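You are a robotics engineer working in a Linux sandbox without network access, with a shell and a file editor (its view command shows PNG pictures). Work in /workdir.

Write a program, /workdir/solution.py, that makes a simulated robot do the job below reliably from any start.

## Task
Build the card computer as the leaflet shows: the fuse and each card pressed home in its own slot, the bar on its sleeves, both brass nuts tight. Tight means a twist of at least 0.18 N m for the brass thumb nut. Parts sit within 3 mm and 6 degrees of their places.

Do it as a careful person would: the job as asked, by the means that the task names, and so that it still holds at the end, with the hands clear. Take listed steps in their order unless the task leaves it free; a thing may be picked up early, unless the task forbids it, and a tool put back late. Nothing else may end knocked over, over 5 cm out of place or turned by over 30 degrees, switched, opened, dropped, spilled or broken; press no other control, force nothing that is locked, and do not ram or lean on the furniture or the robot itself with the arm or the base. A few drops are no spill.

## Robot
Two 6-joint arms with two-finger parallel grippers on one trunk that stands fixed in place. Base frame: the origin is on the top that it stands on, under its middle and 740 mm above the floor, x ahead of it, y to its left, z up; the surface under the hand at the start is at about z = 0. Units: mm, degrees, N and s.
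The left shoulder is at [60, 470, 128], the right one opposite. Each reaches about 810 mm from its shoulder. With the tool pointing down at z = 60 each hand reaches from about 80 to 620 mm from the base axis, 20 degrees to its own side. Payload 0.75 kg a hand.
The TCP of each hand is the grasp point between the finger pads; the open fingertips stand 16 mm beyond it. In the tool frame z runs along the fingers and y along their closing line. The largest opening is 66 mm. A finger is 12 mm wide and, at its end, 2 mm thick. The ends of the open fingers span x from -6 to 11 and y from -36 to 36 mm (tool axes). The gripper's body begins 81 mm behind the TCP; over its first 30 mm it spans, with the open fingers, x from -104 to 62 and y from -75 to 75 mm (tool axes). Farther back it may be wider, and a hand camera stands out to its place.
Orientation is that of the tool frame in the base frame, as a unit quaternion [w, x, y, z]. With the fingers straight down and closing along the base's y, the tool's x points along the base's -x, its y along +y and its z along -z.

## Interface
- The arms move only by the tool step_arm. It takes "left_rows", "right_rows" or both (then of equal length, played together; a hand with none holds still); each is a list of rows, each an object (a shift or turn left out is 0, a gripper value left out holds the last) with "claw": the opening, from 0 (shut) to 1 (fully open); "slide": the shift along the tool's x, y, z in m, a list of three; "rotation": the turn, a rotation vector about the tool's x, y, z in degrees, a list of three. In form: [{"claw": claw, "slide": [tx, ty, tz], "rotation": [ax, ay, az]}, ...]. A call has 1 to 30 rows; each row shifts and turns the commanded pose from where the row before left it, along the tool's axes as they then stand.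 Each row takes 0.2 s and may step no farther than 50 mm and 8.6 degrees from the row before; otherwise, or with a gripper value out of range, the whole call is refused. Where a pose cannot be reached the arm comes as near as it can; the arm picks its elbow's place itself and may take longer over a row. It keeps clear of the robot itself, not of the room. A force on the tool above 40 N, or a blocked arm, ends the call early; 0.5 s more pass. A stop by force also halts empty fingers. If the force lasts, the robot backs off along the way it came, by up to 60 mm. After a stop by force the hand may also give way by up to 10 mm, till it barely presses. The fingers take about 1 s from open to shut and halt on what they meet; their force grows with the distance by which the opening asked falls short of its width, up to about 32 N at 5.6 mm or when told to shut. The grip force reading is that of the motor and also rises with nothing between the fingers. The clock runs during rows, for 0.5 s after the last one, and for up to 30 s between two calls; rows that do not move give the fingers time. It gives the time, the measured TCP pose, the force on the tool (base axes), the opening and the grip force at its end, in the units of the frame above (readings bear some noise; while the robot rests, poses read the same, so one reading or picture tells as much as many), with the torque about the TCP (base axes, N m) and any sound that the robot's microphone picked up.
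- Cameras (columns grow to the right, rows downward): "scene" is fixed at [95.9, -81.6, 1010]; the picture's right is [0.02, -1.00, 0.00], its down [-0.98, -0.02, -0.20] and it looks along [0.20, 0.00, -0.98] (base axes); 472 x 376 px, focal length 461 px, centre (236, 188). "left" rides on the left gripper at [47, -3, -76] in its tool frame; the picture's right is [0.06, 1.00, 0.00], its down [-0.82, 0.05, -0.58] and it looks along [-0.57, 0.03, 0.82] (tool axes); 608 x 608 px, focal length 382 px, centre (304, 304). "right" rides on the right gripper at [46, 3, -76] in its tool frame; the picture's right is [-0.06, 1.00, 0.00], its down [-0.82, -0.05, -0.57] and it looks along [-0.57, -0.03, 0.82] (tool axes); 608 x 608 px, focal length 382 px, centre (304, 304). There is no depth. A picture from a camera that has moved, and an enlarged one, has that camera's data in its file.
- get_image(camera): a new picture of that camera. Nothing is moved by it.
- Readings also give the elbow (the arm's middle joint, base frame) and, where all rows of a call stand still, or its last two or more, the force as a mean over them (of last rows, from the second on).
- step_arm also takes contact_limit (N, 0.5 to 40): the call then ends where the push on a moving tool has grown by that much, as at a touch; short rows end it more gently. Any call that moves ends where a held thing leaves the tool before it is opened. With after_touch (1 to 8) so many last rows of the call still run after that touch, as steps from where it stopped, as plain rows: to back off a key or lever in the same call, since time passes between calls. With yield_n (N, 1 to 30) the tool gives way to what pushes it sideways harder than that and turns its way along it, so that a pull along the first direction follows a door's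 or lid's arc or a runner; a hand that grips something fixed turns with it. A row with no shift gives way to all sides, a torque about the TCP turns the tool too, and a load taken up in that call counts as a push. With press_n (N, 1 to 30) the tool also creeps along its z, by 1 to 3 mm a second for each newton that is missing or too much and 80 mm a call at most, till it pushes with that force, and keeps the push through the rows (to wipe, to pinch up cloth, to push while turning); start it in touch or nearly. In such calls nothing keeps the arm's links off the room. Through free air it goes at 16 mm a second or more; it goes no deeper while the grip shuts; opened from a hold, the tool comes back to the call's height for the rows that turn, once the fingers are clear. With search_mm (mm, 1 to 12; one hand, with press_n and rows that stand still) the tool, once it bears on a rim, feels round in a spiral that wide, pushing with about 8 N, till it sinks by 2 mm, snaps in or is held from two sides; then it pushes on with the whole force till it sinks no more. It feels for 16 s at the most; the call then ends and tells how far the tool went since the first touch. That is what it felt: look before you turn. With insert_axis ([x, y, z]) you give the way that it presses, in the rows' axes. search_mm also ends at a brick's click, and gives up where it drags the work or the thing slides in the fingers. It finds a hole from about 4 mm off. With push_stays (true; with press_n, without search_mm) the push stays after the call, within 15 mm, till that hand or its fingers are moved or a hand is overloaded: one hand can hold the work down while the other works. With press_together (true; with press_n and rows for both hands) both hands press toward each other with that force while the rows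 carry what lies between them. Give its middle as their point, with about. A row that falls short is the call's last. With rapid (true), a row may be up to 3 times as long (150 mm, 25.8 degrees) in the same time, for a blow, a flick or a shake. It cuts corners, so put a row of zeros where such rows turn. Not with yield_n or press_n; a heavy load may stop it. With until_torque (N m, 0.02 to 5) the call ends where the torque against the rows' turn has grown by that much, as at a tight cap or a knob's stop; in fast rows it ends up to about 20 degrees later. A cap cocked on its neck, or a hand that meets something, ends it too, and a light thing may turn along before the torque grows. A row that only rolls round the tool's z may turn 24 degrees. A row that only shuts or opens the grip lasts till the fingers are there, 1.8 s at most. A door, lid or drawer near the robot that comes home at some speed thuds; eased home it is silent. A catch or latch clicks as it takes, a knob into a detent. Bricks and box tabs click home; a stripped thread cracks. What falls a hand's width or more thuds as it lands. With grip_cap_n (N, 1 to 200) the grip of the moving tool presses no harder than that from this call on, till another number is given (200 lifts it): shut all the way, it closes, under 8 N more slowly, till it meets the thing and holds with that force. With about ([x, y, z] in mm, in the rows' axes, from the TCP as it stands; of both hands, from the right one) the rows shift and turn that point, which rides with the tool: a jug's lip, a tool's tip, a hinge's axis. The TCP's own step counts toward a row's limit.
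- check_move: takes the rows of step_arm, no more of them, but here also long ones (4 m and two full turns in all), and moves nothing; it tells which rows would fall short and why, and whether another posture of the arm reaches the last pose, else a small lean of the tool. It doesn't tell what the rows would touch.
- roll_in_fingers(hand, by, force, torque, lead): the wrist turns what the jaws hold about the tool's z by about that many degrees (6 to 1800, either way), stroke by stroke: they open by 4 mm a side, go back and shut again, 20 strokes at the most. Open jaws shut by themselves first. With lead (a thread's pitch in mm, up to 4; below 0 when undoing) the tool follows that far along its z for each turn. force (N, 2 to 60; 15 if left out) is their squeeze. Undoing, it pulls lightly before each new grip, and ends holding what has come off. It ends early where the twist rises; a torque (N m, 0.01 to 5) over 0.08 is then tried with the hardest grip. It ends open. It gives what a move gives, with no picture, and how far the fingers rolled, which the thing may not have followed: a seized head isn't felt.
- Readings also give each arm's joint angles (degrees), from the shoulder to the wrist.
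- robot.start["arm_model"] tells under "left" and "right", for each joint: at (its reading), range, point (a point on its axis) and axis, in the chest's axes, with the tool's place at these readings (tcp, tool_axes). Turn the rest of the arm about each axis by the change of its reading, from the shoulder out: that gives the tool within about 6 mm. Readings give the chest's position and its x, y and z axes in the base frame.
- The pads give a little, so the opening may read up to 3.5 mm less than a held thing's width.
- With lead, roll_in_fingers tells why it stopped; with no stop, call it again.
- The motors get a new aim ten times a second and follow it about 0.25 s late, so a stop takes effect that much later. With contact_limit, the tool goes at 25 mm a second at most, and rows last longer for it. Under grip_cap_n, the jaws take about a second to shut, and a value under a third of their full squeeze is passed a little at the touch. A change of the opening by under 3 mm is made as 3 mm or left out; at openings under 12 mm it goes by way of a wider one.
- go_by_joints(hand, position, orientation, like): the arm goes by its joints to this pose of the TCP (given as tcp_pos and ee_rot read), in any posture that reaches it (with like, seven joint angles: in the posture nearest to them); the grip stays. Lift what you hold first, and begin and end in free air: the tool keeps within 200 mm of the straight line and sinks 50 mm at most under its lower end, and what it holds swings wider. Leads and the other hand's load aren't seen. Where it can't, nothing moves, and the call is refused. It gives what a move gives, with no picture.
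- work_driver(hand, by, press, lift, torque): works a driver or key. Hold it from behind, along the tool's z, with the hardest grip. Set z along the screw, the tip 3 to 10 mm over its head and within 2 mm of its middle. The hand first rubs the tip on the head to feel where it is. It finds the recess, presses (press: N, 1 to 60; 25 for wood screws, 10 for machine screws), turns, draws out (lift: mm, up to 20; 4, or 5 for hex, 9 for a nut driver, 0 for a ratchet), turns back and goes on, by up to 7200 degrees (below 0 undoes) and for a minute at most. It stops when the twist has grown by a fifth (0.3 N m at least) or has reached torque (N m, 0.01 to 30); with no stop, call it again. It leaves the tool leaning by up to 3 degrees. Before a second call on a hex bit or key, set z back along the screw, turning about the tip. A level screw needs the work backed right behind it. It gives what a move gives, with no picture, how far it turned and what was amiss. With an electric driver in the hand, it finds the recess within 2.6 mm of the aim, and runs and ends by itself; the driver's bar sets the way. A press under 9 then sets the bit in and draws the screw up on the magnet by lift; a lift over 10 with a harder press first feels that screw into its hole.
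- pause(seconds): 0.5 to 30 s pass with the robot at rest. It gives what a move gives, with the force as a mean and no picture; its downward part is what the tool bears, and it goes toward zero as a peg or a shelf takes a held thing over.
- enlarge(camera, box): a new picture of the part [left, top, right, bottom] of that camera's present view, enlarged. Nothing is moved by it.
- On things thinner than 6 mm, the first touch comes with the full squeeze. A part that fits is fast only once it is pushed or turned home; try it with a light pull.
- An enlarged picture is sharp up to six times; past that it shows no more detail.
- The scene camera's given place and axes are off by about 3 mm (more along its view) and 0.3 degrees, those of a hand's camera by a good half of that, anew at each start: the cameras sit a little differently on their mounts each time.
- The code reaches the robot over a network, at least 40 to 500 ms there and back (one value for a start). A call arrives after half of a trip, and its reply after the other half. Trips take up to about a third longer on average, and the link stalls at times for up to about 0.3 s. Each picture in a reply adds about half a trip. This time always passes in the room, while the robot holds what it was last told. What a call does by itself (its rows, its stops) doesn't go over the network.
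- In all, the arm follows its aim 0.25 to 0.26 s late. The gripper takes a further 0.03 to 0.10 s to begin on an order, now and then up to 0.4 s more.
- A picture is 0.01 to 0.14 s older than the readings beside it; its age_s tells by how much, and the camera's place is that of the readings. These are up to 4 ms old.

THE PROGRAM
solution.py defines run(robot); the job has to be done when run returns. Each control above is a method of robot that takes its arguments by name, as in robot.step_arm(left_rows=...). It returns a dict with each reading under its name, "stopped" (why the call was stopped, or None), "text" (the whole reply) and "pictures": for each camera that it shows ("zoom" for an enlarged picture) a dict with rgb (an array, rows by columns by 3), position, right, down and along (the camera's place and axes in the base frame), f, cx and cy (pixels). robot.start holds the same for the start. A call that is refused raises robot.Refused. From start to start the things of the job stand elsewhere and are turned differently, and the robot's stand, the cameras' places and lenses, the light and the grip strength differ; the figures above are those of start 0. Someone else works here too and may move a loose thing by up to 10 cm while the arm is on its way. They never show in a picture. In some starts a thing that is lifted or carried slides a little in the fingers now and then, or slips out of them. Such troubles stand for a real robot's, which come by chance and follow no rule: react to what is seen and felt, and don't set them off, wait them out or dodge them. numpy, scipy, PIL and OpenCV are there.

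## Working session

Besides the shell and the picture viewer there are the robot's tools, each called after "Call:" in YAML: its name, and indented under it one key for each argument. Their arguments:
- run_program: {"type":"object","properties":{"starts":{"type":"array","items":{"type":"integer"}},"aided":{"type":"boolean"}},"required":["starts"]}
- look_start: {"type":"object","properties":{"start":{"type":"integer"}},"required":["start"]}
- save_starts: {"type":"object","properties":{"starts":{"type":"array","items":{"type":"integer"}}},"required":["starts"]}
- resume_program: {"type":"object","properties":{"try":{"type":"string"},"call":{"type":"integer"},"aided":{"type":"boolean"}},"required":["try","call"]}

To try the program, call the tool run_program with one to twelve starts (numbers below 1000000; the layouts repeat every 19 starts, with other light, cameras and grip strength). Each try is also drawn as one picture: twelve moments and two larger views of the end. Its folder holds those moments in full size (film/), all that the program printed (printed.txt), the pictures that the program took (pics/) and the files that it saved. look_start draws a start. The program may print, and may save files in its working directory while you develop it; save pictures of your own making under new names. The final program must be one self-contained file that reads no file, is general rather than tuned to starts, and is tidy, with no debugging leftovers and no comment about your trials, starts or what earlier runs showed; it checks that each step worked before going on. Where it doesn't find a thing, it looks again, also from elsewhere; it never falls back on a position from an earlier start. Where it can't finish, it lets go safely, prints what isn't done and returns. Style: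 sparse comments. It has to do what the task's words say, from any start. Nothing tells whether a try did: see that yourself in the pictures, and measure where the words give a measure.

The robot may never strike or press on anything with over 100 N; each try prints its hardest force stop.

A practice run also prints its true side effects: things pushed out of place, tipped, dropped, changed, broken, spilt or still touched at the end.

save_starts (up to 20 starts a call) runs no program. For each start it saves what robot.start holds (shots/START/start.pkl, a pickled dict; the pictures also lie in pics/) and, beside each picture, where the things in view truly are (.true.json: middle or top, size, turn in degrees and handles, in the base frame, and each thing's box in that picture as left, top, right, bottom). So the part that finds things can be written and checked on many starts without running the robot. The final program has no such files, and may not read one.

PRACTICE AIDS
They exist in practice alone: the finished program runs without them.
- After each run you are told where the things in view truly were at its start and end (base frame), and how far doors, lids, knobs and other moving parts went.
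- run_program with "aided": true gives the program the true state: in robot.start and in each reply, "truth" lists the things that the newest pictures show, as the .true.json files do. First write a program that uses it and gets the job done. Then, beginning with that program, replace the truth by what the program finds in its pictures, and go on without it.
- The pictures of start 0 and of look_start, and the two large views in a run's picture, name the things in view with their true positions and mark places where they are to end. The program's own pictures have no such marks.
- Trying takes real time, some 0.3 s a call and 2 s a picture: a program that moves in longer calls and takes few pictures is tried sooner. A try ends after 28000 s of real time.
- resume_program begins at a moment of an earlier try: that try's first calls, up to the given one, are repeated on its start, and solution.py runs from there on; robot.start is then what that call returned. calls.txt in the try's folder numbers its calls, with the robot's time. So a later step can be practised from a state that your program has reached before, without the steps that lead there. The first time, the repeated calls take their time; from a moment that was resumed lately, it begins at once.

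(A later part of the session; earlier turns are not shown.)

```bash
cd /workdir; ls; cat dev/build.sh; wc -l src/*.py solution.py; tail -30 solution.py; ls runs | tail -5
```

```text
__pycache__
dev
keep
pics
runs
shots
solution.py
src
start0
#!/bin/bash
# build.sh [extra files] : concatenates src/*.py (minus z_*) and extras into solution.py
cd /workdir; cat src/*.py "$@" > solution.py; python3 -m py_compile solution.py
   175 src/a_geom.py
   261 src/b_parts.py
   325 src/c_vision.py
   370 src/d_arm.py
   175 src/e_bench.py
   592 src/f_job.py
  2034 solution.py
  3932 total
class _P:
    @staticmethod
    def dump(o,f): sys.modules[__name__]=_M; _dump(o,f)
    @staticmethod
    def load(f): sys.modules[__name__]=_M; return _load(f)
pickle=_P
def run(robot):
  try:
    rng=np.random.default_rng(int(abs(np.sum(robot.start['pictures']['left']['rgb'][::7,::7].astype(np.int64))))+SEED)
    job=Job(robot); job.survey(); P=job.bench.parts; k=int(rng.choice(MODES)); p=P[k]
    for q in P[:k] if k<6 else []: job.persist(job.install,q); q.done=True
    armed=[1]; swing=Arm.swing; travel=Job.travel; carrying=[0]
    def tr(s,arm,target,load=None):
        carrying[0]=load is p
        try: return travel(s,arm,target,load)
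        finally: carrying[0]=0
    def sw(s,path):
        if armed[0] and carrying[0]:
            armed[0]=0; swing(s,path[:int(rng.uniform(.1,1)*len(path))]); log('DROP',p.name,vec(s.tool()@p.held)); s.claw(s.width()+8); s.claw(0)
            raise Trouble('dropped')
        swing(s,path)
    Arm.swing=sw; Job.travel=tr
    if k>=9:
        Job.screw=lambda s,a,p:None
        if k==9: Job.insert=lambda s,a,p,g:(s.travel(a,raised(g,50)@inv(p.held),p),s.watch(a,p),s.inspect(a,p),1/0)
        else:
            Job.is_home=lambda s,a,p:True
    snap(job,'s'); job.persist(job.install,p,6); log('RECOVERED')
  except Exception: log(traceback.format_exc()[-200:])
MODES=[0,1,2,3];SEED=0
053_start107
053_start108
053_start109
053_start110
053_start111
```

Call:
run_program:
  starts: [1,2,4,7]

```text
start 1: the program ran to its end; ended at 718 s after 344 calls; force stops 0; side effects: none; picture: runs/054_start1/film.png
truly, at the start (base frame, mm): holding bar middle [282.0, -267.0, 18.0], turned -89.0 degrees; spacer sleeve middle [382.0, 119.0, 46.0], turned 74.0 degrees; spacer sleeve middle [369.0, 74.0, 46.0], turned 74.0 degrees; processor card middle [231.0, 17.0, 44.0], turned -92.0 degrees; memory card middle [135.0, 20.0, 44.0], turned -92.0 degrees; program card middle [295.0, 14.0, 44.0], turned -92.0 degrees; video card middle [167.0, 19.0, 44.0], turned -92.0 degrees; sound card middle [263.0, 15.0, 44.0], turned -92.0 degrees; serial card middle [199.0, 18.0, 44.0], turned -92.0 degrees; green blade fuse middle [444.0, -149.0, 4.0], turned -174.0 degrees; brass thumb nut middle [420.0, -356.0, 7.0], turned 129.0 degrees; brass thumb nut middle [236.0, -366.0, 7.0], turned 38.0 degrees; black thumb nut middle [285.0, 321.0, 79.0], turned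 -90.0 degrees; red scrap tray middle [355.0, 432.0, 14.0], turned -90.0 degrees; pink bar rest middle [282.0, -267.0, 7.0], turned -89.0 degrees; burnt regulator module middle [240.0, 412.0, 29.0], turned -90.0 degrees
truly, at the end (base frame, mm): holding bar middle [282.0, -267.0, 18.0], turned -89.0 degrees; spacer sleeve middle [382.0, 119.0, 46.0], turned 74.0 degrees; spacer sleeve middle [369.0, 74.0, 46.0], turned 74.0 degrees; processor card middle [231.0, 16.0, 44.0], turned -92.0 degrees; memory card middle [135.0, 20.0, 44.0], turned -92.0 degrees; program card middle [295.0, 14.0, 44.0], turned -92.0 degrees; video card middle [306.0, -148.0, 52.0], turned -90.0 degrees; sound card middle [338.0, -147.0, 52.0], turned -90.0 degrees; serial card middle [199.0, 17.0, 44.0], turned -92.0 degrees; green blade fuse middle [444.0, -149.0, 4.0], turned -174.0 degrees; brass thumb nut middle [420.0, -356.0, 7.0], turned 129.0 degrees; brass thumb nut middle [236.0, -366.0, 7.0], turned 38.0 degrees; pink bar rest middle [282.0, -267.0, 7.0], turned -89.0 degrees; pink card holder middle [216.0, 17.0, 18.0], turned -92.0 degrees; black thumb nut middle [285.0, 205.0, 79.0], turned -90.0 degrees; pink peg holder middle [368.0, 70.0, 13.0], turned -106.0 degrees
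Trouble: dropped.
Trouble: the sound card is out of reach.
Trouble: the sound card is not where it was.

start 2: the program ran to its end; ended at 991 s after 526 calls; force stops 0; side effects: none; picture: runs/054_start2/film.png
truly, at the start (base frame, mm): holding bar middle [286.0, -262.0, 18.0], turned -98.0 degrees; spacer sleeve middle [436.0, 133.0, 46.0], turned 79.0 degrees; spacer sleeve middle [427.0, 88.0, 46.0], turned 79.0 degrees; processor card middle [289.0, 90.0, 44.0], turned -102.0 degrees; memory card middle [195.0, 110.0, 44.0], turned -102.0 degrees; program card middle [352.0, 78.0, 44.0], turned -102.0 degrees; video card middle [226.0, 103.0, 44.0], turned -102.0 degrees; sound card middle [320.0, 84.0, 44.0], turned -102.0 degrees; serial card middle [258.0, 97.0, 44.0], turned -102.0 degrees; green blade fuse middle [217.0, -183.0, 4.0], turned 0.0 degrees; brass thumb nut middle [134.0, -161.0, 7.0], turned 100.0 degrees; brass thumb nut middle [161.0, -51.0, 7.0], turned -51.0 degrees; black thumb nut middle [335.0, 371.0, 79.0], turned -90.0 degrees; burnt regulator module middle [290.0, 462.0, 29.0], turned -90.0 degrees; red scrap tray middle [405.0, 483.0, 14.0], turned -90.0 degrees; pink bar rest middle [286.0, -262.0, 7.0], turned -98.0 degrees
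truly, at the end (base frame, mm): holding bar middle [286.0, -262.0, 18.0], turned -98.0 degrees; spacer sleeve middle [436.0, 133.0, 46.0], turned 79.0 degrees; spacer sleeve middle [427.0, 88.0, 46.0], turned 79.0 degrees; processor card middle [260.0, -97.0, 52.0], turned -90.0 degrees; memory card middle [195.0, 109.0, 44.0], turned -101.0 degrees; program card middle [352.0, 77.0, 44.0], turned -101.0 degrees; video card middle [356.0, -98.0, 52.0], turned -90.0 degrees; sound card middle [388.0, -98.0, 52.0], turned -90.0 degrees; serial card middle [420.0, -98.0, 52.0], turned -90.0 degrees; green blade fuse middle [217.0, -183.0, 4.0], turned 0.0 degrees; brass thumb nut middle [134.0, -161.0, 7.0], turned 100.0 degrees; brass thumb nut middle [161.0, -51.0, 7.0], turned -51.0 degrees; pink bar rest middle [286.0, -262.0, 7.0], turned -98.0 degrees; pink card holder middle [275.0, 93.0, 18.0], turned -101.0 degrees; pink peg holder middle [426.0, 84.0, 13.0], turned -101.0 degrees; black thumb nut middle [335.0, 255.0, 79.0], turned -90.0 degrees
Trouble: dropped.
Trouble: the processor card could not be picked up.

start 4: the program ran to its end; ended at 962 s after 565 calls; force stops 0; side effects: none; picture: runs/054_start4/film.png
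truly, at the start (base frame, mm): holding bar middle [291.0, -296.0, 18.0], turned -93.0 degrees; spacer sleeve middle [399.0, 63.0, 46.0], turned 92.0 degrees; spacer sleeve middle [401.0, 18.0, 46.0], turned 92.0 degrees; processor card middle [286.0, 27.0, 44.0], turned -90.0 degrees; memory card middle [190.0, 26.0, 44.0], turned -90.0 degrees; program card middle [350.0, 27.0, 44.0], turned -90.0 degrees; video card middle [222.0, 26.0, 44.0], turned -90.0 degrees; sound card middle [318.0, 27.0, 44.0], turned -90.0 degrees; serial card middle [254.0, 26.0, 44.0], turned -90.0 degrees; green blade fuse middle [96.0, -46.0, 4.0], turned 127.0 degrees; brass thumb nut middle [82.0, -187.0, 7.0], turned -146.0 degrees; brass thumb nut middle [141.0, -370.0, 7.0], turned 73.0 degrees; pink card holder middle [271.0, 27.0, 18.0], turned -90.0 degrees; black thumb nut middle [285.0, 205.0, 79.0], turned -90.0 degrees; pink peg holder middle [401.0, 14.0, 13.0], turned -88.0 degrees; power supply cover middle [285.0, 263.0, 53.0], turned -90.0 degrees
truly, at the end (base frame, mm): holding bar middle [291.0, -296.0, 18.0], turned -93.0 degrees; spacer sleeve middle [399.0, 63.0, 46.0], turned 92.0 degrees; spacer sleeve middle [401.0, 18.0, 46.0], turned 92.0 degrees; processor card middle [210.0, -147.0, 52.0], turned -90.0 degrees; memory card middle [189.0, 24.0, 44.0], turned -90.0 degrees; program card middle [348.0, 23.0, 44.0], turned -90.0 degrees; video card middle [306.0, -148.0, 52.0], turned -90.0 degrees; sound card middle [338.0, -148.0, 52.0], turned -90.0 degrees; serial card middle [370.0, -148.0, 52.0], turned -90.0 degrees; green blade fuse middle [96.0, -46.0, 4.0], turned 127.0 degrees; brass thumb nut middle [82.0, -187.0, 7.0], turned -146.0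 degrees; brass thumb nut middle [141.0, -370.0, 7.0], turned 73.0 degrees; pink card holder middle [270.0, 23.0, 18.0], turned -90.0 degrees; pink bar rest middle [291.0, -296.0, 7.0], turned -93.0 degrees; black thumb nut middle [285.0, 205.0, 79.0], turned -90.0 degrees; pink peg holder middle [401.0, 14.0, 13.0], turned -88.0 degrees
Trouble: dropped.
Trouble: the processor card is not where it was.

start 7: the program ran to its end; ended at 1234 s after 635 calls; force stops 0; side effects: none; picture: runs/054_start7/film.png
truly, at the start (base frame, mm): holding bar middle [352.0, -353.0, 18.0], turned -97.0 degrees; spacer sleeve middle [393.0, -12.0, 46.0], turned 112.0 degrees; processor card middle [231.0, -32.0, 44.0], turned -86.0 degrees; memory card middle [135.0, -39.0, 44.0], turned -86.0 degrees; program card middle [294.0, -28.0, 44.0], turned -86.0 degrees; video card middle [167.0, -37.0, 44.0], turned -86.0 degrees; sound card middle [263.0, -30.0, 44.0], turned -86.0 degrees; serial card middle [199.0, -34.0, 44.0], turned -86.0 degrees; green blade fuse middle [542.0, -28.0, 4.0], turned -160.0 degrees; brass thumb nut middle [128.0, -186.0, 7.0], turned 82.0 degrees; brass thumb nut middle [133.0, -352.0, 7.0], turned 138.0 degrees; burnt regulator module middle [290.0, 363.0, 29.0], turned -90.0 degrees; black thumb nut middle [335.0, 271.0, 79.0], turned -90.0 degrees; pink module holder middle [285.0, 366.0, 11.0], turned -90.0 degrees; pink bar rest middle [352.0, -353.0, 7.0], turned -97.0 degrees; red scrap tray middle [405.0, 383.0, 14.0], turned -90.0 degrees
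truly, at the end (base frame, mm): holding bar middle [352.0, -353.0, 18.0], turned -97.0 degrees; spacer sleeve middle [376.0, 31.0, 46.0], turned 112.0 degrees; spacer sleeve middle [393.0, -12.0, 46.0], turned 112.0 degrees; processor card middle [229.0, -32.0, 44.0], turned -87.0 degrees; program card middle [293.0, -29.0, 44.0], turned -87.0 degrees; video card middle [356.0, -197.0, 52.0], turned -90.0 degrees; sound card middle [388.0, -197.0, 52.0], turned -90.0 degrees; serial card middle [420.0, -197.0, 52.0], turned -90.0 degrees; green blade fuse middle [542.0, -28.0, 4.0], turned -160.0 degrees; brass thumb nut middle [128.0, -186.0, 7.0], turned 82.0 degrees; brass thumb nut middle [133.0, -352.0, 7.0], turned 138.0 degrees; black thumb nut middle [335.0, 155.0, 79.0], turned -90.0 degrees; pink peg holder middle [395.0, -16.0, 13.0], turned -68.0 degrees; pink card holder middle [214.0, -33.0, 18.0], turned -87.0 degrees; pink bar rest middle [352.0, -353.0, 7.0], turned -97.0 degrees; computer leaflet middle [640.0, -290.0, 133.0], turned -88.0 degrees
Trouble: dropped.
Trouble: the serial card is out of reach.
Trouble: the left arm was stopped on its way (stopped in row 4 (left hand): the held thing left the tool; the commanded pose is now the measured one).
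Trouble: the right arm cannot rise.
```

```bash
cd /workdir; for s in 1 2 4 7; do echo "== $s"; grep -E 'DROP|RECOV|TROUBLE|Error' runs/054_start$s/log.txt | cut -c1-200; done; cat src/f_job.py
```

```text
== 1
[127 226s] DROP sound card [47.5  2.1 97.5 -0.8  0.4  0. ]
[129 229s] TROUBLE in travel dropped
[167 328s] TROUBLE in fetch the sound card is out of reach
[209 458s] TROUBLE in fetch the sound card is not where it was
[344 718s] RECOVERED
== 2
[295 499s] DROP processor card [-61.6  41.8  82.7   0.9  -1.1  -2.5]
[297 502s] TROUBLE in travel dropped
[373 681s] TROUBLE in fetch the processor card could not be picked up
[526 991s] RECOVERED
== 4
[286 456s] DROP processor card [-71.9  13.6  71.3  -1.1   0.4   0.3]
[288 458s] TROUBLE in travel dropped
[343 582s] TROUBLE in fetch the processor card is not where it was
[565 962s] RECOVERED
== 7
[209 323s] DROP serial card [-131.6  161.6  113.     1.2   -0.2    2.7]
[211 326s] TROUBLE in travel dropped
[245 383s] TROUBLE in fetch the serial card is out of reach
[305 571s] TROUBLE in settle the left arm was stopped on its way (stopped in row 4 (left hand): the held thing left the tool; the commanded pose is now the measured one)
[442 865s] TROUBLE in travel the right arm cannot rise
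[635 1234s] RECOVERED


# ---------------------------------------------------------------- the job

# Hand poses in the robot's base frame: x, y, z, yaw, tilt.
PARKING = {"left": (190, 400, 290, -50, 0), "right": (190, -430, 290, 50, 0)}
SURVEY = {"left": [(210, 30, 270, -40, 0), (290, 130, 270, -75, 0), (170, 160, 270, -70, -8), (170, 300, 270, -45, -8),
                   (330, 400, 270, -75, -5)],
          "right": [(130, -230, 270, 10, -5), (130, -200, 270, 80, 0), (270, -130, 270, 45, 0), (320, -290, 270, 80, 5),
                    (290, -430, 270, 70, -8), (140, -400, 270, 45, -8)]}
HUB = {"left": (260, 330, 0), "right": (260, -330, 0)}
VARIATIONS = [(0, 0, 0), (30, -25, 20), (-15, 30, -20), (45, 10, -10)]

Plan = collections.namedtuple("Plan", "cost arm grip start goal final", defaults=[True])


def eased(count):
    s = np.arange(1, count + 1) / count
    return s * s * (3 - 2 * s)


class Job:
    def __init__(self, robot):
        self.link = Link(robot)
        self.arms = [Arm(self.link, side) for side in ("right", "left")]
        self.bench = Bench()
        self.surveys = 0

    def other(self, arm):
        return self.arms[arm is self.arms[0]]

    # ------------------------------------------------------------ getting about

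    def sweep(self, arm, *postures, pace=28.0):
        """Moves through the postures, joint by joint."""
        path, q = [], arm.solve(arm.aim)
        q = arm.joints() if q is None else q
        for end in map(arm.command, postures):
            length = norm(arm.chain(end)[0][:3, 3] - arm.chain(q)[0][:3, 3])
            count = int(1.5 * max(length / pace, np.abs(end - q).max() / 6)) + 1
            path += [q + (end - q) * s for s in eased(count)]
            q = end
        arm.swing(path)

    def corner(self, arm, pose, level):
        """A posture above the pose, at the level or as high as the arm gets."""
        postures = ((rise, arm.posture(raised(pose, rise))) for rise in np.arange(level - pose[2, 3], -40, -20))
        return next((q for rise, q in postures if q is not None and q[2] > (31 if rise > 0 else 22) and q[4] > 10), None)

    def routes(self, arm, start, target):
        """Postures that lead up, across and down: straight or drawn in toward the arm's own side, and after these by detours."""
        hub, random = apply(arm.base(arm.errors), HUB[arm.side]), np.random.default_rng(0)
        inward = np.array([unit((hub - pose[:3, 3]) * [1, 1, 0]) for pose in (start, target)])
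        ways = sorted(itertools.product(range(0, 260, 20), (0, 60, 130)), key=lambda way: way[0] + 2 * way[1])
        ways = [([max(start[2, 3], target[2, 3]) + rise] * 2, by * inward) for rise, by in ways]
        ways += [([start[2, 3], target[2, 3]] + random.uniform(20, 200, 2), random.normal(0, [80, 80, 0, 0, 0, 35], (2, 6))) for _ in range(120)]
        for levels, (first, second) in ways:
            corners = start, moved(start, first), moved(target, second), target
            route = [self.corner(arm, pose, level) for pose, level in zip(corners, np.repeat(levels, 2))]
            if all(q is not None for q in route) and (len(first) == 3 or all(arm.strain(arm.predict(q)) < 8 for q in route[1:3])):
                yield route

    def route(self, arm, start, target, load):
        """The first of the routes that leaves room round the hand and its load, or else the least cramped one."""
        terrain, end, options = self.bench.terrain(load), arm.posture(target), [(12, None)]
        points = np.vstack(hand_points(round(arm.width())) + ([apply(load.held, load.surface)] if load else []))
        for count, route in enumerate([] if end is None else self.routes(arm, start, target)):
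            route.append(end)
            path = [arm.predict(q) for a, b in zip(route, route[1:]) for q in np.linspace(a, b, int(norm((b - a) / [2, 2, 2, 4, 4, 6])) + 1)]
            aways = [min(norm(gap(T, pose)[[0, 1, 3, 4, 5]]) for pose in (start, target)) for T in path]
            margins = [4 if away < 20 else 10 if away < 55 else 20 for away in aways]
            options.append((max(terrain.depth(apply(T, points), m) + m - 4 for T, m in zip(path, margins)), route))
            if min(depth for depth, _ in options) <= (0 if count < 38 else 11):
                break
        return min(options, key=lambda option: option[0])[1]

    def travel(self, arm, target, load=None):
        start = arm.tool()
        route = self.route(arm, start, target, load)
        if route is None:
            raise Trouble(f"no clear way for the {arm.side} arm")
        arm.parked, rise = False, arm.predict(route[0])[2, 3] - start[2, 3]
        if rise > 5 and arm.shift([0, 0, rise], 20):
            raise Trouble(f"the {arm.side} arm cannot rise")
        self.sweep(arm, *[b for a, b in zip(route[:-2], route[1:-1]) if norm(b - a) > 1 and norm(route[-1] - b) > 1], route[-1])

    def park(self, arm):
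        if not arm.parked:
            x, y, z, yaw, tilt = PARKING[arm.side]
            self.travel(arm, arm.base(arm.errors) @ hand_pose((x, y, z), yaw, tilt))
            arm.parked = True

    # ------------------------------------------------------------ looking

    def look(self, arm, at=None, span=240.0):
        """A view from the hand's camera, enlarged round a point if one is given, and located by the board if it shows."""
        window = None
        if at is not None:
            whole = arm.view(self.link.start_pictures[arm.side])
            if not whole.located:
                whole = self.look(arm)
            pixel, depth = whole.project(at)
            half = float(np.clip(whole.f * span / depth / 2, 51, 300))
            corner = np.clip(pixel - half, 0, whole.size - 2 * half)
            window = [int(v) for v in np.r_[corner, corner + 2 * half]]
        view = arm.view(self.link.picture(arm.side, window))
        other = self.other(arm)
        view.blinds.append((Shape(hand_pieces(other.width())), inv(view.pose) @ other.tool()))
        if not view.located:
            arm.locate(view, self.bench.board, self.bench.scene()[1:])
        return view

    def tour(self, arm, variation):
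        """Pictures from above the hand's half of the bench, each with its readings."""
        shots, (dx, dy, turn) = [], VARIATIONS[variation % len(VARIATIONS)]
        poses = [(x + dx, y + dy, z, yaw + turn, tilt) for x, y, z, yaw, tilt in SURVEY[arm.side]]
        for x, y, z, yaw, tilt in poses + [PARKING[arm.side]]:
            self.sweep(arm, arm.solve(hand_pose((x, y, z), yaw, tilt)), pace=38)
            shots.append((self.link.picture(arm.side), dict(self.link.state)))
        arm.parked = True
        return shots

    def orient(self, arm):
        """Tours till the camera has shown its fingers and the board. Returns the pictures."""
        shots = []
        for variation in range(len(VARIATIONS)):
            shots += self.tour(arm, variation)
            arm.gains = white_balance([picture for picture, _ in shots])
            if (any(arm.find_fingers(picture) for picture, _ in shots)
                    and any(arm.find_board(picture, self.bench.board) for picture in self.replay(shots))):
                return shots
        raise Trouble(f"the {arm.side} camera doesn't show the computer")

    def survey(self):
        """Finds the parts that are not yet fitted and the things that stand in the way."""
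        views = []
        for arm in self.arms:
            if self.surveys:
                self.park(arm)
                arm.claw(66)
            else:
                x, y, z, yaw, tilt = PARKING[arm.side]
                self.sweep(arm, arm.solve(hand_pose((x, y, z), yaw, tilt)))
        for arm in self.arms:
            shots = self.tour(arm, self.surveys) if self.surveys else self.orient(arm)
            for picture in self.replay(shots):
                arm.locate(arm.view(picture), self.bench.board, self.bench.scene()[1:])
            arm.anchor = None
            views += [arm.view(picture) for picture in self.replay(shots)]
        self.surveys += 1
        self.bench.find_parts(views)
        self.bench.chart(views, self.arms[0].base(self.arms[0].errors)[:3, 3])

    def find(self, part):
        self.survey()
        if part.pose is None:
            raise Trouble(f"the {part.name} cannot be found")

    def replay(self, shots):
        """Yields earlier pictures, each with the readings put back to what they were then."""
        now = self.link.state
        try:
            for picture, self.link.state in shots:
                yield picture
        finally:
            self.link.state = now

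    def watch(self, arm, part):
        """Brings the other hand's camera to where it will have a clear sight of the part, just over its place."""
        watcher, terrain, spots = self.other(arm), self.bench.terrain(), []
        if isinstance(part, Bar):
            part.focus = 0.85 * np.array(part.tips[np.argmax(apply(inv(arm.tool()) @ part.pose, part.tips)[:, 0])])
        point = apply(raised(part.pose, -25), part.focus)
        side = 1 if watcher.side == "left" else -1
        hand = np.vstack([apply(arm.tool(), g[::8]) for g in hand_points(round(arm.width()))]
                         + [np.linspace(*apply(arm.base(arm.errors), arm.chain(arm.joints())[1][[2, 4]]), 12)])
        hiding = self.bench.scene(part) + [(Shape(hand_pieces(arm.width())), raised(arm.tool(), -20))]
        marks = part.surface[norm(part.surface - part.focus, axis=1) < 70]
        marks = apply(raised(part.pose, -20), marks[::len(marks) // 40 + 1])
        for bearing, distance, height in itertools.product(range(60, 151, 15), (210, 260, 320), (110, 160)):
            offset = apply(frame(rz=side * bearing), [distance, 0, height])
            pose = hand_pose(point + offset, side * bearing + 180, np.degrees(np.arctan2(distance + 20, height + 40)) - 32)
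            cost = watcher.strain(pose) + abs(bearing - 120) / 60 + distance / 100 - (1.5 + part.sway) * abs(unit(offset) @ arm.tool()[:3, 1])
            if cost < np.inf:
                own = np.vstack([apply(pose, g[::8]) for g in hand_points(66)])
                if terrain.depth(own, 20) < -20 and norm(own[:, None] - hand, axis=2).min() > 70:
                    eye = (pose @ watcher.mount)[:3, 3]
                    hidden = np.min([shape.cast(T, eye, unit(marks - eye))[0] for shape, T in hiding], 0) < norm(marks - eye, axis=1) - 3
                    spots.append((cost + 6 * hidden.mean(), pose))
        if spots:
            self.travel(watcher, min(spots, key=lambda s: s[0])[1])
        return bool(spots)

    def sight(self, arm, part):
        """Views of the part from the working hand and, if it is watching, from the other."""
        watcher = self.other(arm)
        views = [] if watcher.parked else [self.look(watcher, apply(part.pose, part.focus), part.span)]
        return [self.look(arm)] + [view for view in views if view.located]

    # ------------------------------------------------------------ choosing a grip

    def effort(self, arm, pose, width, rise, terrain):
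        cost = np.inf if pose[2, 2] > -0.4 else arm.strain(pose)
        if cost < np.inf:
            cost += terrain.crowding(pose, width)
        return cost + arm.strain(raised(pose, rise)) if cost < np.inf else cost

    def plans(self, part, starts, goals, rough=False, later=False):
        """The ways to take the part from one of the starts to one of the goals, the cheapest first."""
        terrain, known, ways = self.bench.terrain(part, later), {}, []

        def effort(arm, pose, width, rise):
            key = arm.side, width, rise, (pose.round(1) + 0.0).tobytes()
            if key not in known:
                known[key] = self.effort(arm, pose, width, rise, terrain)
            return known[key]

        def suits(arm, grip):
            if later:
                return any(T[2, 2] < -0.55 and abs(T[2, 1]) < 0.1 for T in (start @ grip.pose for start in starts[:30]))
            return effort(arm, starts[0] @ grip.pose, grip.opening, part.pull + 25) < np.inf

        for arm, grip in itertools.product(self.arms, part.grips + part.rough_grips * rough):
            if suits(arm, grip):
                sight = unit(np.array([-0.5, 0.87 if arm.side == "right" else -0.87, 0]))
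                ways += [(grip.cost + 6 * part.failed.count(grip) + part.sway * (1 - abs((goal @ grip.pose)[:3, 1] @ sight))
                          + effort(arm, goal @ grip.pose, grip.width + 8, part.entry + 30), arm, grip, goal) for goal in goals]
        ways = sorted((way for way in ways if way[0] < np.inf), key=lambda way: way[0])
        if later:
            ways = list({(way[2].pose.round(1)[2, 2], way[0].round(1)): way for way in ways}.values())[:10]
        plans = [Plan(cost + effort(arm, start @ grip.pose, grip.opening, part.pull + 25), arm, grip, start, goal)
                 for (cost, arm, grip, goal), start in itertools.product(ways, starts)]
        return sorted((plan for plan in plans if plan.cost < np.inf), key=lambda plan: plan.cost)

    def spares(self, part, attitudes):
        """Poses in which the part could be set down on free bench."""
        terrain, base = self.bench.terrain(part), self.arms[0].base(self.arms[0].errors)
        spots = [apply(base, (x, y, 0)) * [1, 1, 0] for x in range(110, 440, 45) for y in range(-380, 260, 45)]
        footprint = np.vstack([part.surface[::4], part.centre + [[15, 15, 0], [15, -15, 0], [-15, 15, 0], [-15, -15, 0]]])
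        poses = [frame(*spot) @ attitude for spot in spots for attitude in attitudes]
        return [pose for pose in poses if terrain.depth(apply(pose, footprint) * [1, 1, 0], 20) <= 0]

    def choose(self, part, aside=False):
        """A plan that takes the part to its place or else, as a first step, to a free spot from where others lead on."""
        goals = [part.goal @ twin for twin in part.twins]
        direct = None if aside else next(iter(self.plans(part, [part.righted()], goals)), None)
< truncated lines 271-308 >
...ther)]
                    costs.append(sum(plan[0].cost if plan else 40 for plan in best))
                    part.pose, other.pose = other.pose, part.pose
                if costs[1] < costs[0]:
                    part.pose, other.pose = other.pose, part.pose

    # ------------------------------------------------------------ picking up

    def recheck(self, arm, part):
        """Looks at the part from close by. Returns how far it is from where it was taken to be."""
        expected, place = part.pose, part.place()
        if not self.bench.confirm(part, self.look(arm)) or norm(part.place() - place) > 25:
            raise Trouble(f"the {part.name} is not where it was")
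        return norm(gap(expected, part.pose))

    def grasp(self, part, picky=False):
        """Shuts the fingers on the part. Returns whether they hold it. If picky, it gives up a grip that proves cramped."""
        if part.plan is None:
            raise Trouble(f"the {part.name} is out of reach")
        arm, grip = part.plan.arm, part.plan.grip
        self.park(self.other(arm))

        def target(rise=0.0):
            return raised(part.righted() @ grip.pose, rise)

        terrain, above = self.bench.terrain(part), target(30) @ frame(z=-15)
        roomy = all(terrain.crowding(pose, 66) < 8 for pose in (above, target(20)))
        arm.claw(66 if roomy else grip.opening)
        sunk = terrain.depth(apply(target(35), np.vstack(hand_points(round(grip.opening)))), 4)
        self.travel(arm, above if roomy else target(35 + np.clip(sunk, 0, 40)))
        if self.recheck(arm, part) > 16 or (picky and terrain.crowding(target(), grip.opening) == np.inf):
            return False
        arm.settle(target(24), (1.5, 6, 1.2), 3)
        change = self.recheck(arm, part)
        if change > 16:
            return False
        if change > 3:
            arm.settle(target(24), (1.5, 6, 1.2), 3)
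        arm.claw(grip.opening)
        if arm.lower(target()) < 3:
            arm.claw(0)
            if -4 < arm.width() - grip.width < 2:
                part.held = inv(arm.tool()) @ part.righted()
                part.held[1, 3] = inv(grip.pose)[1, 3]
                return True
        elif part.loose:
            part.failed += [other for other in part.grips + part.rough_grips if norm(gap(other.pose, grip.pose)) < 18]
        arm.claw(grip.opening)
        arm.lift(35)
        return False

    def fetch(self, part, aside=False):
        """Picks the part up. Returns the plan that goes with the grip."""
        part.plan = None
        for attempt in range(5):
            plan = self.choose_loose(part) if part.loose and not aside else self.choose(part, aside)
            if plan is None and part.plan and norm(gap(part.plan.start, part.pose)) < 12:
                plan = part.plan
            part.plan = plan
            if self.grasp(part, picky=not attempt):
                part.plan = plan._replace(start=part.righted())
                plan.arm.lift(part.entry + 12 if part.entered() else part.pull)
                if not part.in_hand():
                    raise Trouble(f"the {part.name} slipped out")
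                return plan
        raise Trouble(f"the {part.name} could not be picked up")

    # ------------------------------------------------------------ fitting

    def inspect(self, arm, part, doubt=1.0):
        """Measures how the part sits in the fingers, if it shows. They hold it square, but it may have slid or swung."""
        if not part.in_hand():
            raise Trouble(f"the {part.name} slipped out")
        part.pose = arm.tool() @ part.held
        views, pads, best = self.sight(arm, part), arm.tool() @ frame(z=11), Fit(None)
        square = frame(z=-11) @ inv(part.plan.grip.pose)
        dx, _, dz, _, swung, _ = gap(np.eye(4), frame(z=-11) @ part.held @ inv(square))
        for swing, slide in [(0, 0), (0, 0), (-12, 0), (12, 0), (0, 9), (-25, 0), (25, 0)]:
            guess = raised(pads @ frame(dx, 0, dz, ry=swung + swing) @ square, -slide)
            fit = fit_model(part.shape, guess, views, self.bench.scene(part), [2.5 * doubt, 0.4, 2.5 * doubt, 0.5, 3.5 * doubt, 0.6],
                            pads, 10 * doubt)
            best, doubt = fit if fit.score > best.score + 0.08 else best, 1.0
            if best.score > 0.72:
                break
        if best.score > 0.4:
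            part.pose, part.held = best.pose, inv(arm.tool()) @ best.pose
        return best.score > 0.4

    def insert(self, arm, part, goal):
        """Brings the held part over its place and leads it in. If it lands on a rim, it tries again, then a little to each side."""
        self.travel(arm, raised(goal, part.entry + 30) @ inv(part.held), part)
        part.pose = arm.tool() @ part.held
        self.watch(arm, part)
        for aside in [(0, 0), (0, 0), (1.2, 0), (-1.2, 0), (0, 1.2), (0, -1.2), (0, 0)]:
            aim = moved(goal, aside + (0,))
            ready = raised(aim, part.entry + 11)
            seen = self.inspect(arm, part)
            for _ in range(3):
                arm.settle(ready @ inv(part.held), (1.0, 4, 0.8), 5, apply(part.held, part.tips))
                seen |= self.inspect(arm, part, 0.4 if seen else 1.0)
                if near(part.pose, ready, part.tips, (1.6, 6, 1.2)):
                    break
            if not seen:
                raise Trouble(f"the {part.name} doesn't show in the hand")
            left = arm.lower(aim @ inv(part.held), apply(part.held, part.tips), part.feel, part.entry, (part.guided, part.firm))
            part.pose = arm.tool() @ part.held
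            if left < part.catch and part.entered():
                return
            arm.lift(part.entry + 16 - left)
        raise Trouble(f"the {part.name} doesn't go in")

    def release(self, part, opening=None):
        arm = part.plan.arm
        part.pose, part.held = arm.tool() @ part.held, None
        arm.claw(opening or part.plan.grip.width + 10)
        arm.lift(30, 10)

    def set_down(self, part, pose):
        arm = part.plan.arm
        self.park(self.other(arm))
        self.travel(arm, raised(pose, part.pull + 10) @ inv(part.held), part)
        if part.plan.grip in part.grips:
            self.inspect(arm, part)
        target = pose @ inv(part.held)
        arm.settle(raised(target, part.pull - 3), (2, 6, 2), 3)
        if arm.lower(raised(target, -5), feel=6, entry=part.pull, firm=(11, 6)) > 11 and pose is not part.plan.start and not part.loose:
            self.bench.ground = np.maximum(self.bench.ground, height_map([(part.shape, pose)]))
            raise Trouble(f"the spot for the {part.name} is not free")
        self.release(part, part.plan.grip.opening)
        part.pose, part.moves = pose, part.moves + 1

    def is_home(self, arm, part):
        """Whether the pictures show the part down in its place."""
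        views = self.sight(arm, part)
        for chosen in [views] + [[view] for view in views[::-1]]:
            fit = fit_model(part.shape, part.pose, chosen, self.bench.scene(part), part.play, part.pose @ frame(*part.tip), 9)
            if fit.score > part.least - 0.1:
                part.pose = fit.pose
                return part.height() < part.home
        raise Trouble(f"the {part.name} doesn't show in its place")

    def press(self, part):
        """Pushes the part with the fingertips. Returns whether it bore the full push at the height of its place."""
        terrain, home = self.bench.terrain(part), raised(part.pose, -part.height())
        cost, arm, way = min(((way.cost + self.effort(arm, home @ way.pose, 0, 40, terrain), arm, way)
                              for arm in self.arms for way in part.presses), key=lambda option: option[0])
        if cost == np.inf:
            raise Trouble(f"the {part.name} is out of reach")
        if norm(self.other(arm).tool()[:3, 3] - part.place()) < 150:
            self.park(self.other(arm))
        self.travel(arm, raised(home @ way.pose, 35))
        self.look(arm)
        arm.claw(0)
        arm.settle(raised(home @ way.pose, 15), (1.0, 4, 1.5), 5)
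        left = arm.lower(raised(home @ way.pose, -4), firm=(np.inf, 27)) - 4
        part.pose = raised(home, left)
        arm.lift(30, 10)
        arm.claw(40)
        return -3 < left < part.home

    def free_roll(self, arm, part, point):
        """The span of the last joint, round the angle that it has, over which the hand clears everything."""
        terrain, now = self.bench.terrain(part), arm.joints()[5]
        pose, ends = hand_pose(point, heading(arm.tool()) + 180), []
        for way in (-10, 10):
            end = now
            while abs(end + way) < 170 and terrain.crowding(pose @ frame(rz=end + way - now), 40) < np.inf:
                end += way
            ends.append(np.clip(end, -160, 160))
        return ends

    def screw(self, arm, part):
        """Turns the nut down in strokes until it is tight. A twist counts only with the fingertips clear of the bar."""
        point = part.goal[:3, 3] + 22.5 * UP
        first, last = self.free_roll(arm, part, point)
        arm.shift([0, 0, -3])
        wanted = TWIST
        for _ in range(int(6000 / max(last - first, 90))):
            twist = arm.twist(last) if arm.width() < 30 else 0.0
            if twist > wanted and arm.tool()[2, 3] > point[2] - 5:
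                return
            wanted = max(wanted - 0.02 * (twist > 0), TWIST - 0.07)
            arm.claw(66)
            if norm(arm.tool()[:2, 3] - point[:2]) > 7:
                arm.lift(25)
            elif arm.tool()[2, 3] < point[2]:
                arm.shift([0, 0, 8])
            arm.roll(first, 22)
            if arm.settle(hand_pose(point, heading(arm.tool()) + 180), (1.8, 2.2, 1.5), 6):
                arm.claw(0)
                if not part.in_hand():
                    raise Trouble("the fingers lost the nut")
        raise Trouble("the nut doesn't come tight")

    def carry(self, part):
        """Takes the part to its place and lets go of it there. Returns the arm that did."""
        if isinstance(part, Nut) and part.entered():
            plan = part.plan = self.choose(part)
            if not self.grasp(part):
                raise Trouble("the nut could not be gripped")
        else:
            self.assign(part)
            while not (plan := self.fetch(part)).final:
                self.set_down(part, plan.goal)
                if part.moves % 6 == 0:
                    raise Trouble(f"the {part.name} doesn't come to lie well")
                if part.hinges:
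                    self.find(part)
            self.insert(plan.arm, part, plan.goal)
        if isinstance(part, Nut):
            self.screw(plan.arm, part)
        self.release(part)
        part.pose = plan.goal
        return plan.arm

    def install(self, part):
        if part.presses:
            home = part.entered() and self.press(part)
            for _ in range(2):
                if not home:
                    self.carry(part)
                    home = self.press(part) or self.press(part)
                    if part.loose and not home:     # a keyed part that stands proud is the wrong way round
                        part.pose, part.mixups = part.pose @ frame(rz=180), []
        else:
            home = part.entered() and part.height() < part.home and not isinstance(part, Nut)
            home = home or self.is_home(self.carry(part), part)
        if not home:
            raise Trouble(f"the {part.name} doesn't go home")
        part.pose = min((part.goal @ twin for twin in part.twins), key=lambda goal: norm(gap(goal, part.pose)))

    # ------------------------------------------------------------ the whole job

    def move_aside(self, part):
        self.set_down(part, self.fetch(part, aside=True).goal)

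    def doubt(self, part):
        for other in self.bench.parts:
            other.loose |= other.name == part.name

    def let_go(self, part):
        """Leaves a held part where it is safe: in its place, on free bench or in its holder. Then frees the hands."""
        if part.in_hand():
            arm, grip = part.plan.arm, part.plan.grip
            part.pose = arm.tool() @ part.held
            if part.entered() and part.height() < part.catch:
                self.release(part)
            else:
                arm.lift(part.entry + 12 - part.height() if part.entered() else 12)
                terrain = self.bench.terrain(part)
                havens = [(self.effort(arm, pose @ twin @ grip.pose, grip.opening, 50, terrain) + norm(gap(pose, part.pose)[:2]) / 40, pose @ twin)
                          for pose in self.spares(part, sum(part.tumbles * part.loose, part.spares)) for twin in part.twins]
                self.set_down(part, min(havens + [(50, part.plan.start)], key=lambda haven: haven[0])[1])
        elif part.held is not None:
            part.pose = part.plan.arm.tool() @ part.held
            part.last, part.pose = part.place(), part.pose if part.entered() else None
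            self.doubt(part)
        part.held = None
        for arm in self.arms:
            if not arm.parked:
                arm.claw(min(arm.width() + 10, 66))
                arm.lift(30, 10)

    def persist(self, step, part, attempts=6):
        """Does a step with the part. After any trouble it lets go, looks round anew and starts over."""
        for attempt in range(attempts):
            try:
                if attempt or part.pose is None:
                    self.let_go(part)
                    self.find(part)
                return step(part)
            except Trouble as trouble:
                print(f"Trouble: {trouble}.")
                part.failed += [part.plan.grip] if part.plan else []
                if attempt:
                    self.doubt(part)
        self.let_go(part)
        raise Trouble(f"the {part.name} was given up")

    def build(self):
        while self.surveys < 3 and any(part.pose is None for part in self.bench.parts):
            self.survey()
        for part in self.bench.parts:
            if part.spares and part.pose is not None and all(abs(part.place()) < (145, 88, 30)):
                with contextlib.suppress(Trouble):
                    self.persist(self.move_aside, part, 3)      # the cards would shut it in
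        for part in self.bench.parts:
            self.persist(self.install, part)
            part.done = True

    def withdraw(self):
        for part in self.bench.parts:
            if part.held is not None:
                with contextlib.suppress(Trouble):
                    self.let_go(part)
        for arm in self.arms:
            with contextlib.suppress(Trouble):
                self.park(arm)


def run(robot):
    job = Job(robot)
    try:
        job.build()
    except Exception as reason:
        print(f"Stopped: {reason}.")
    job.withdraw()
    left = [part.name for part in job.bench.parts if not part.done]
    print("Not done: " + ", ".join(left) + "." if left else "The computer is built.")
```

View /workdir/runs/054_start7/film.png

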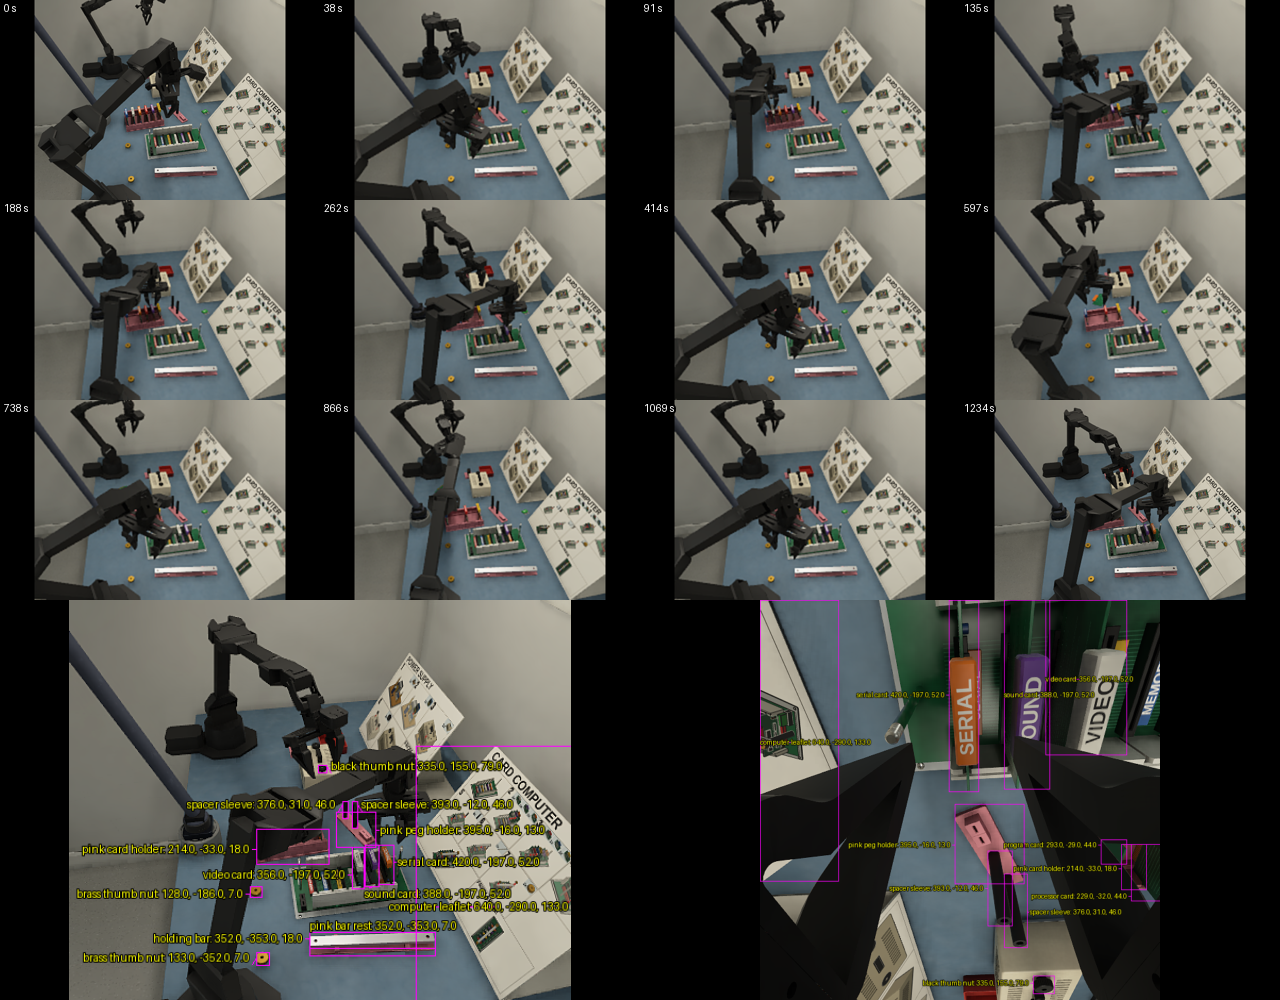

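```bash
cd /workdir; cp -r src keep/src_054; dev/build.sh; wc -l solution.py; grep -nE 'open\(|pickle|truth|log\(|snap\(|import ' solution.py
```

```text
1898 solution.py
7:import collections
8:import contextlib
9:import functools
10:import itertools
12:import cv2
13:import numpy as np
14:from numpy.linalg import inv, norm
15:from scipy.linalg import block_diag
16:from scipy.spatial import ConvexHull
17:from scipy.spatial.transform import Rotation
```

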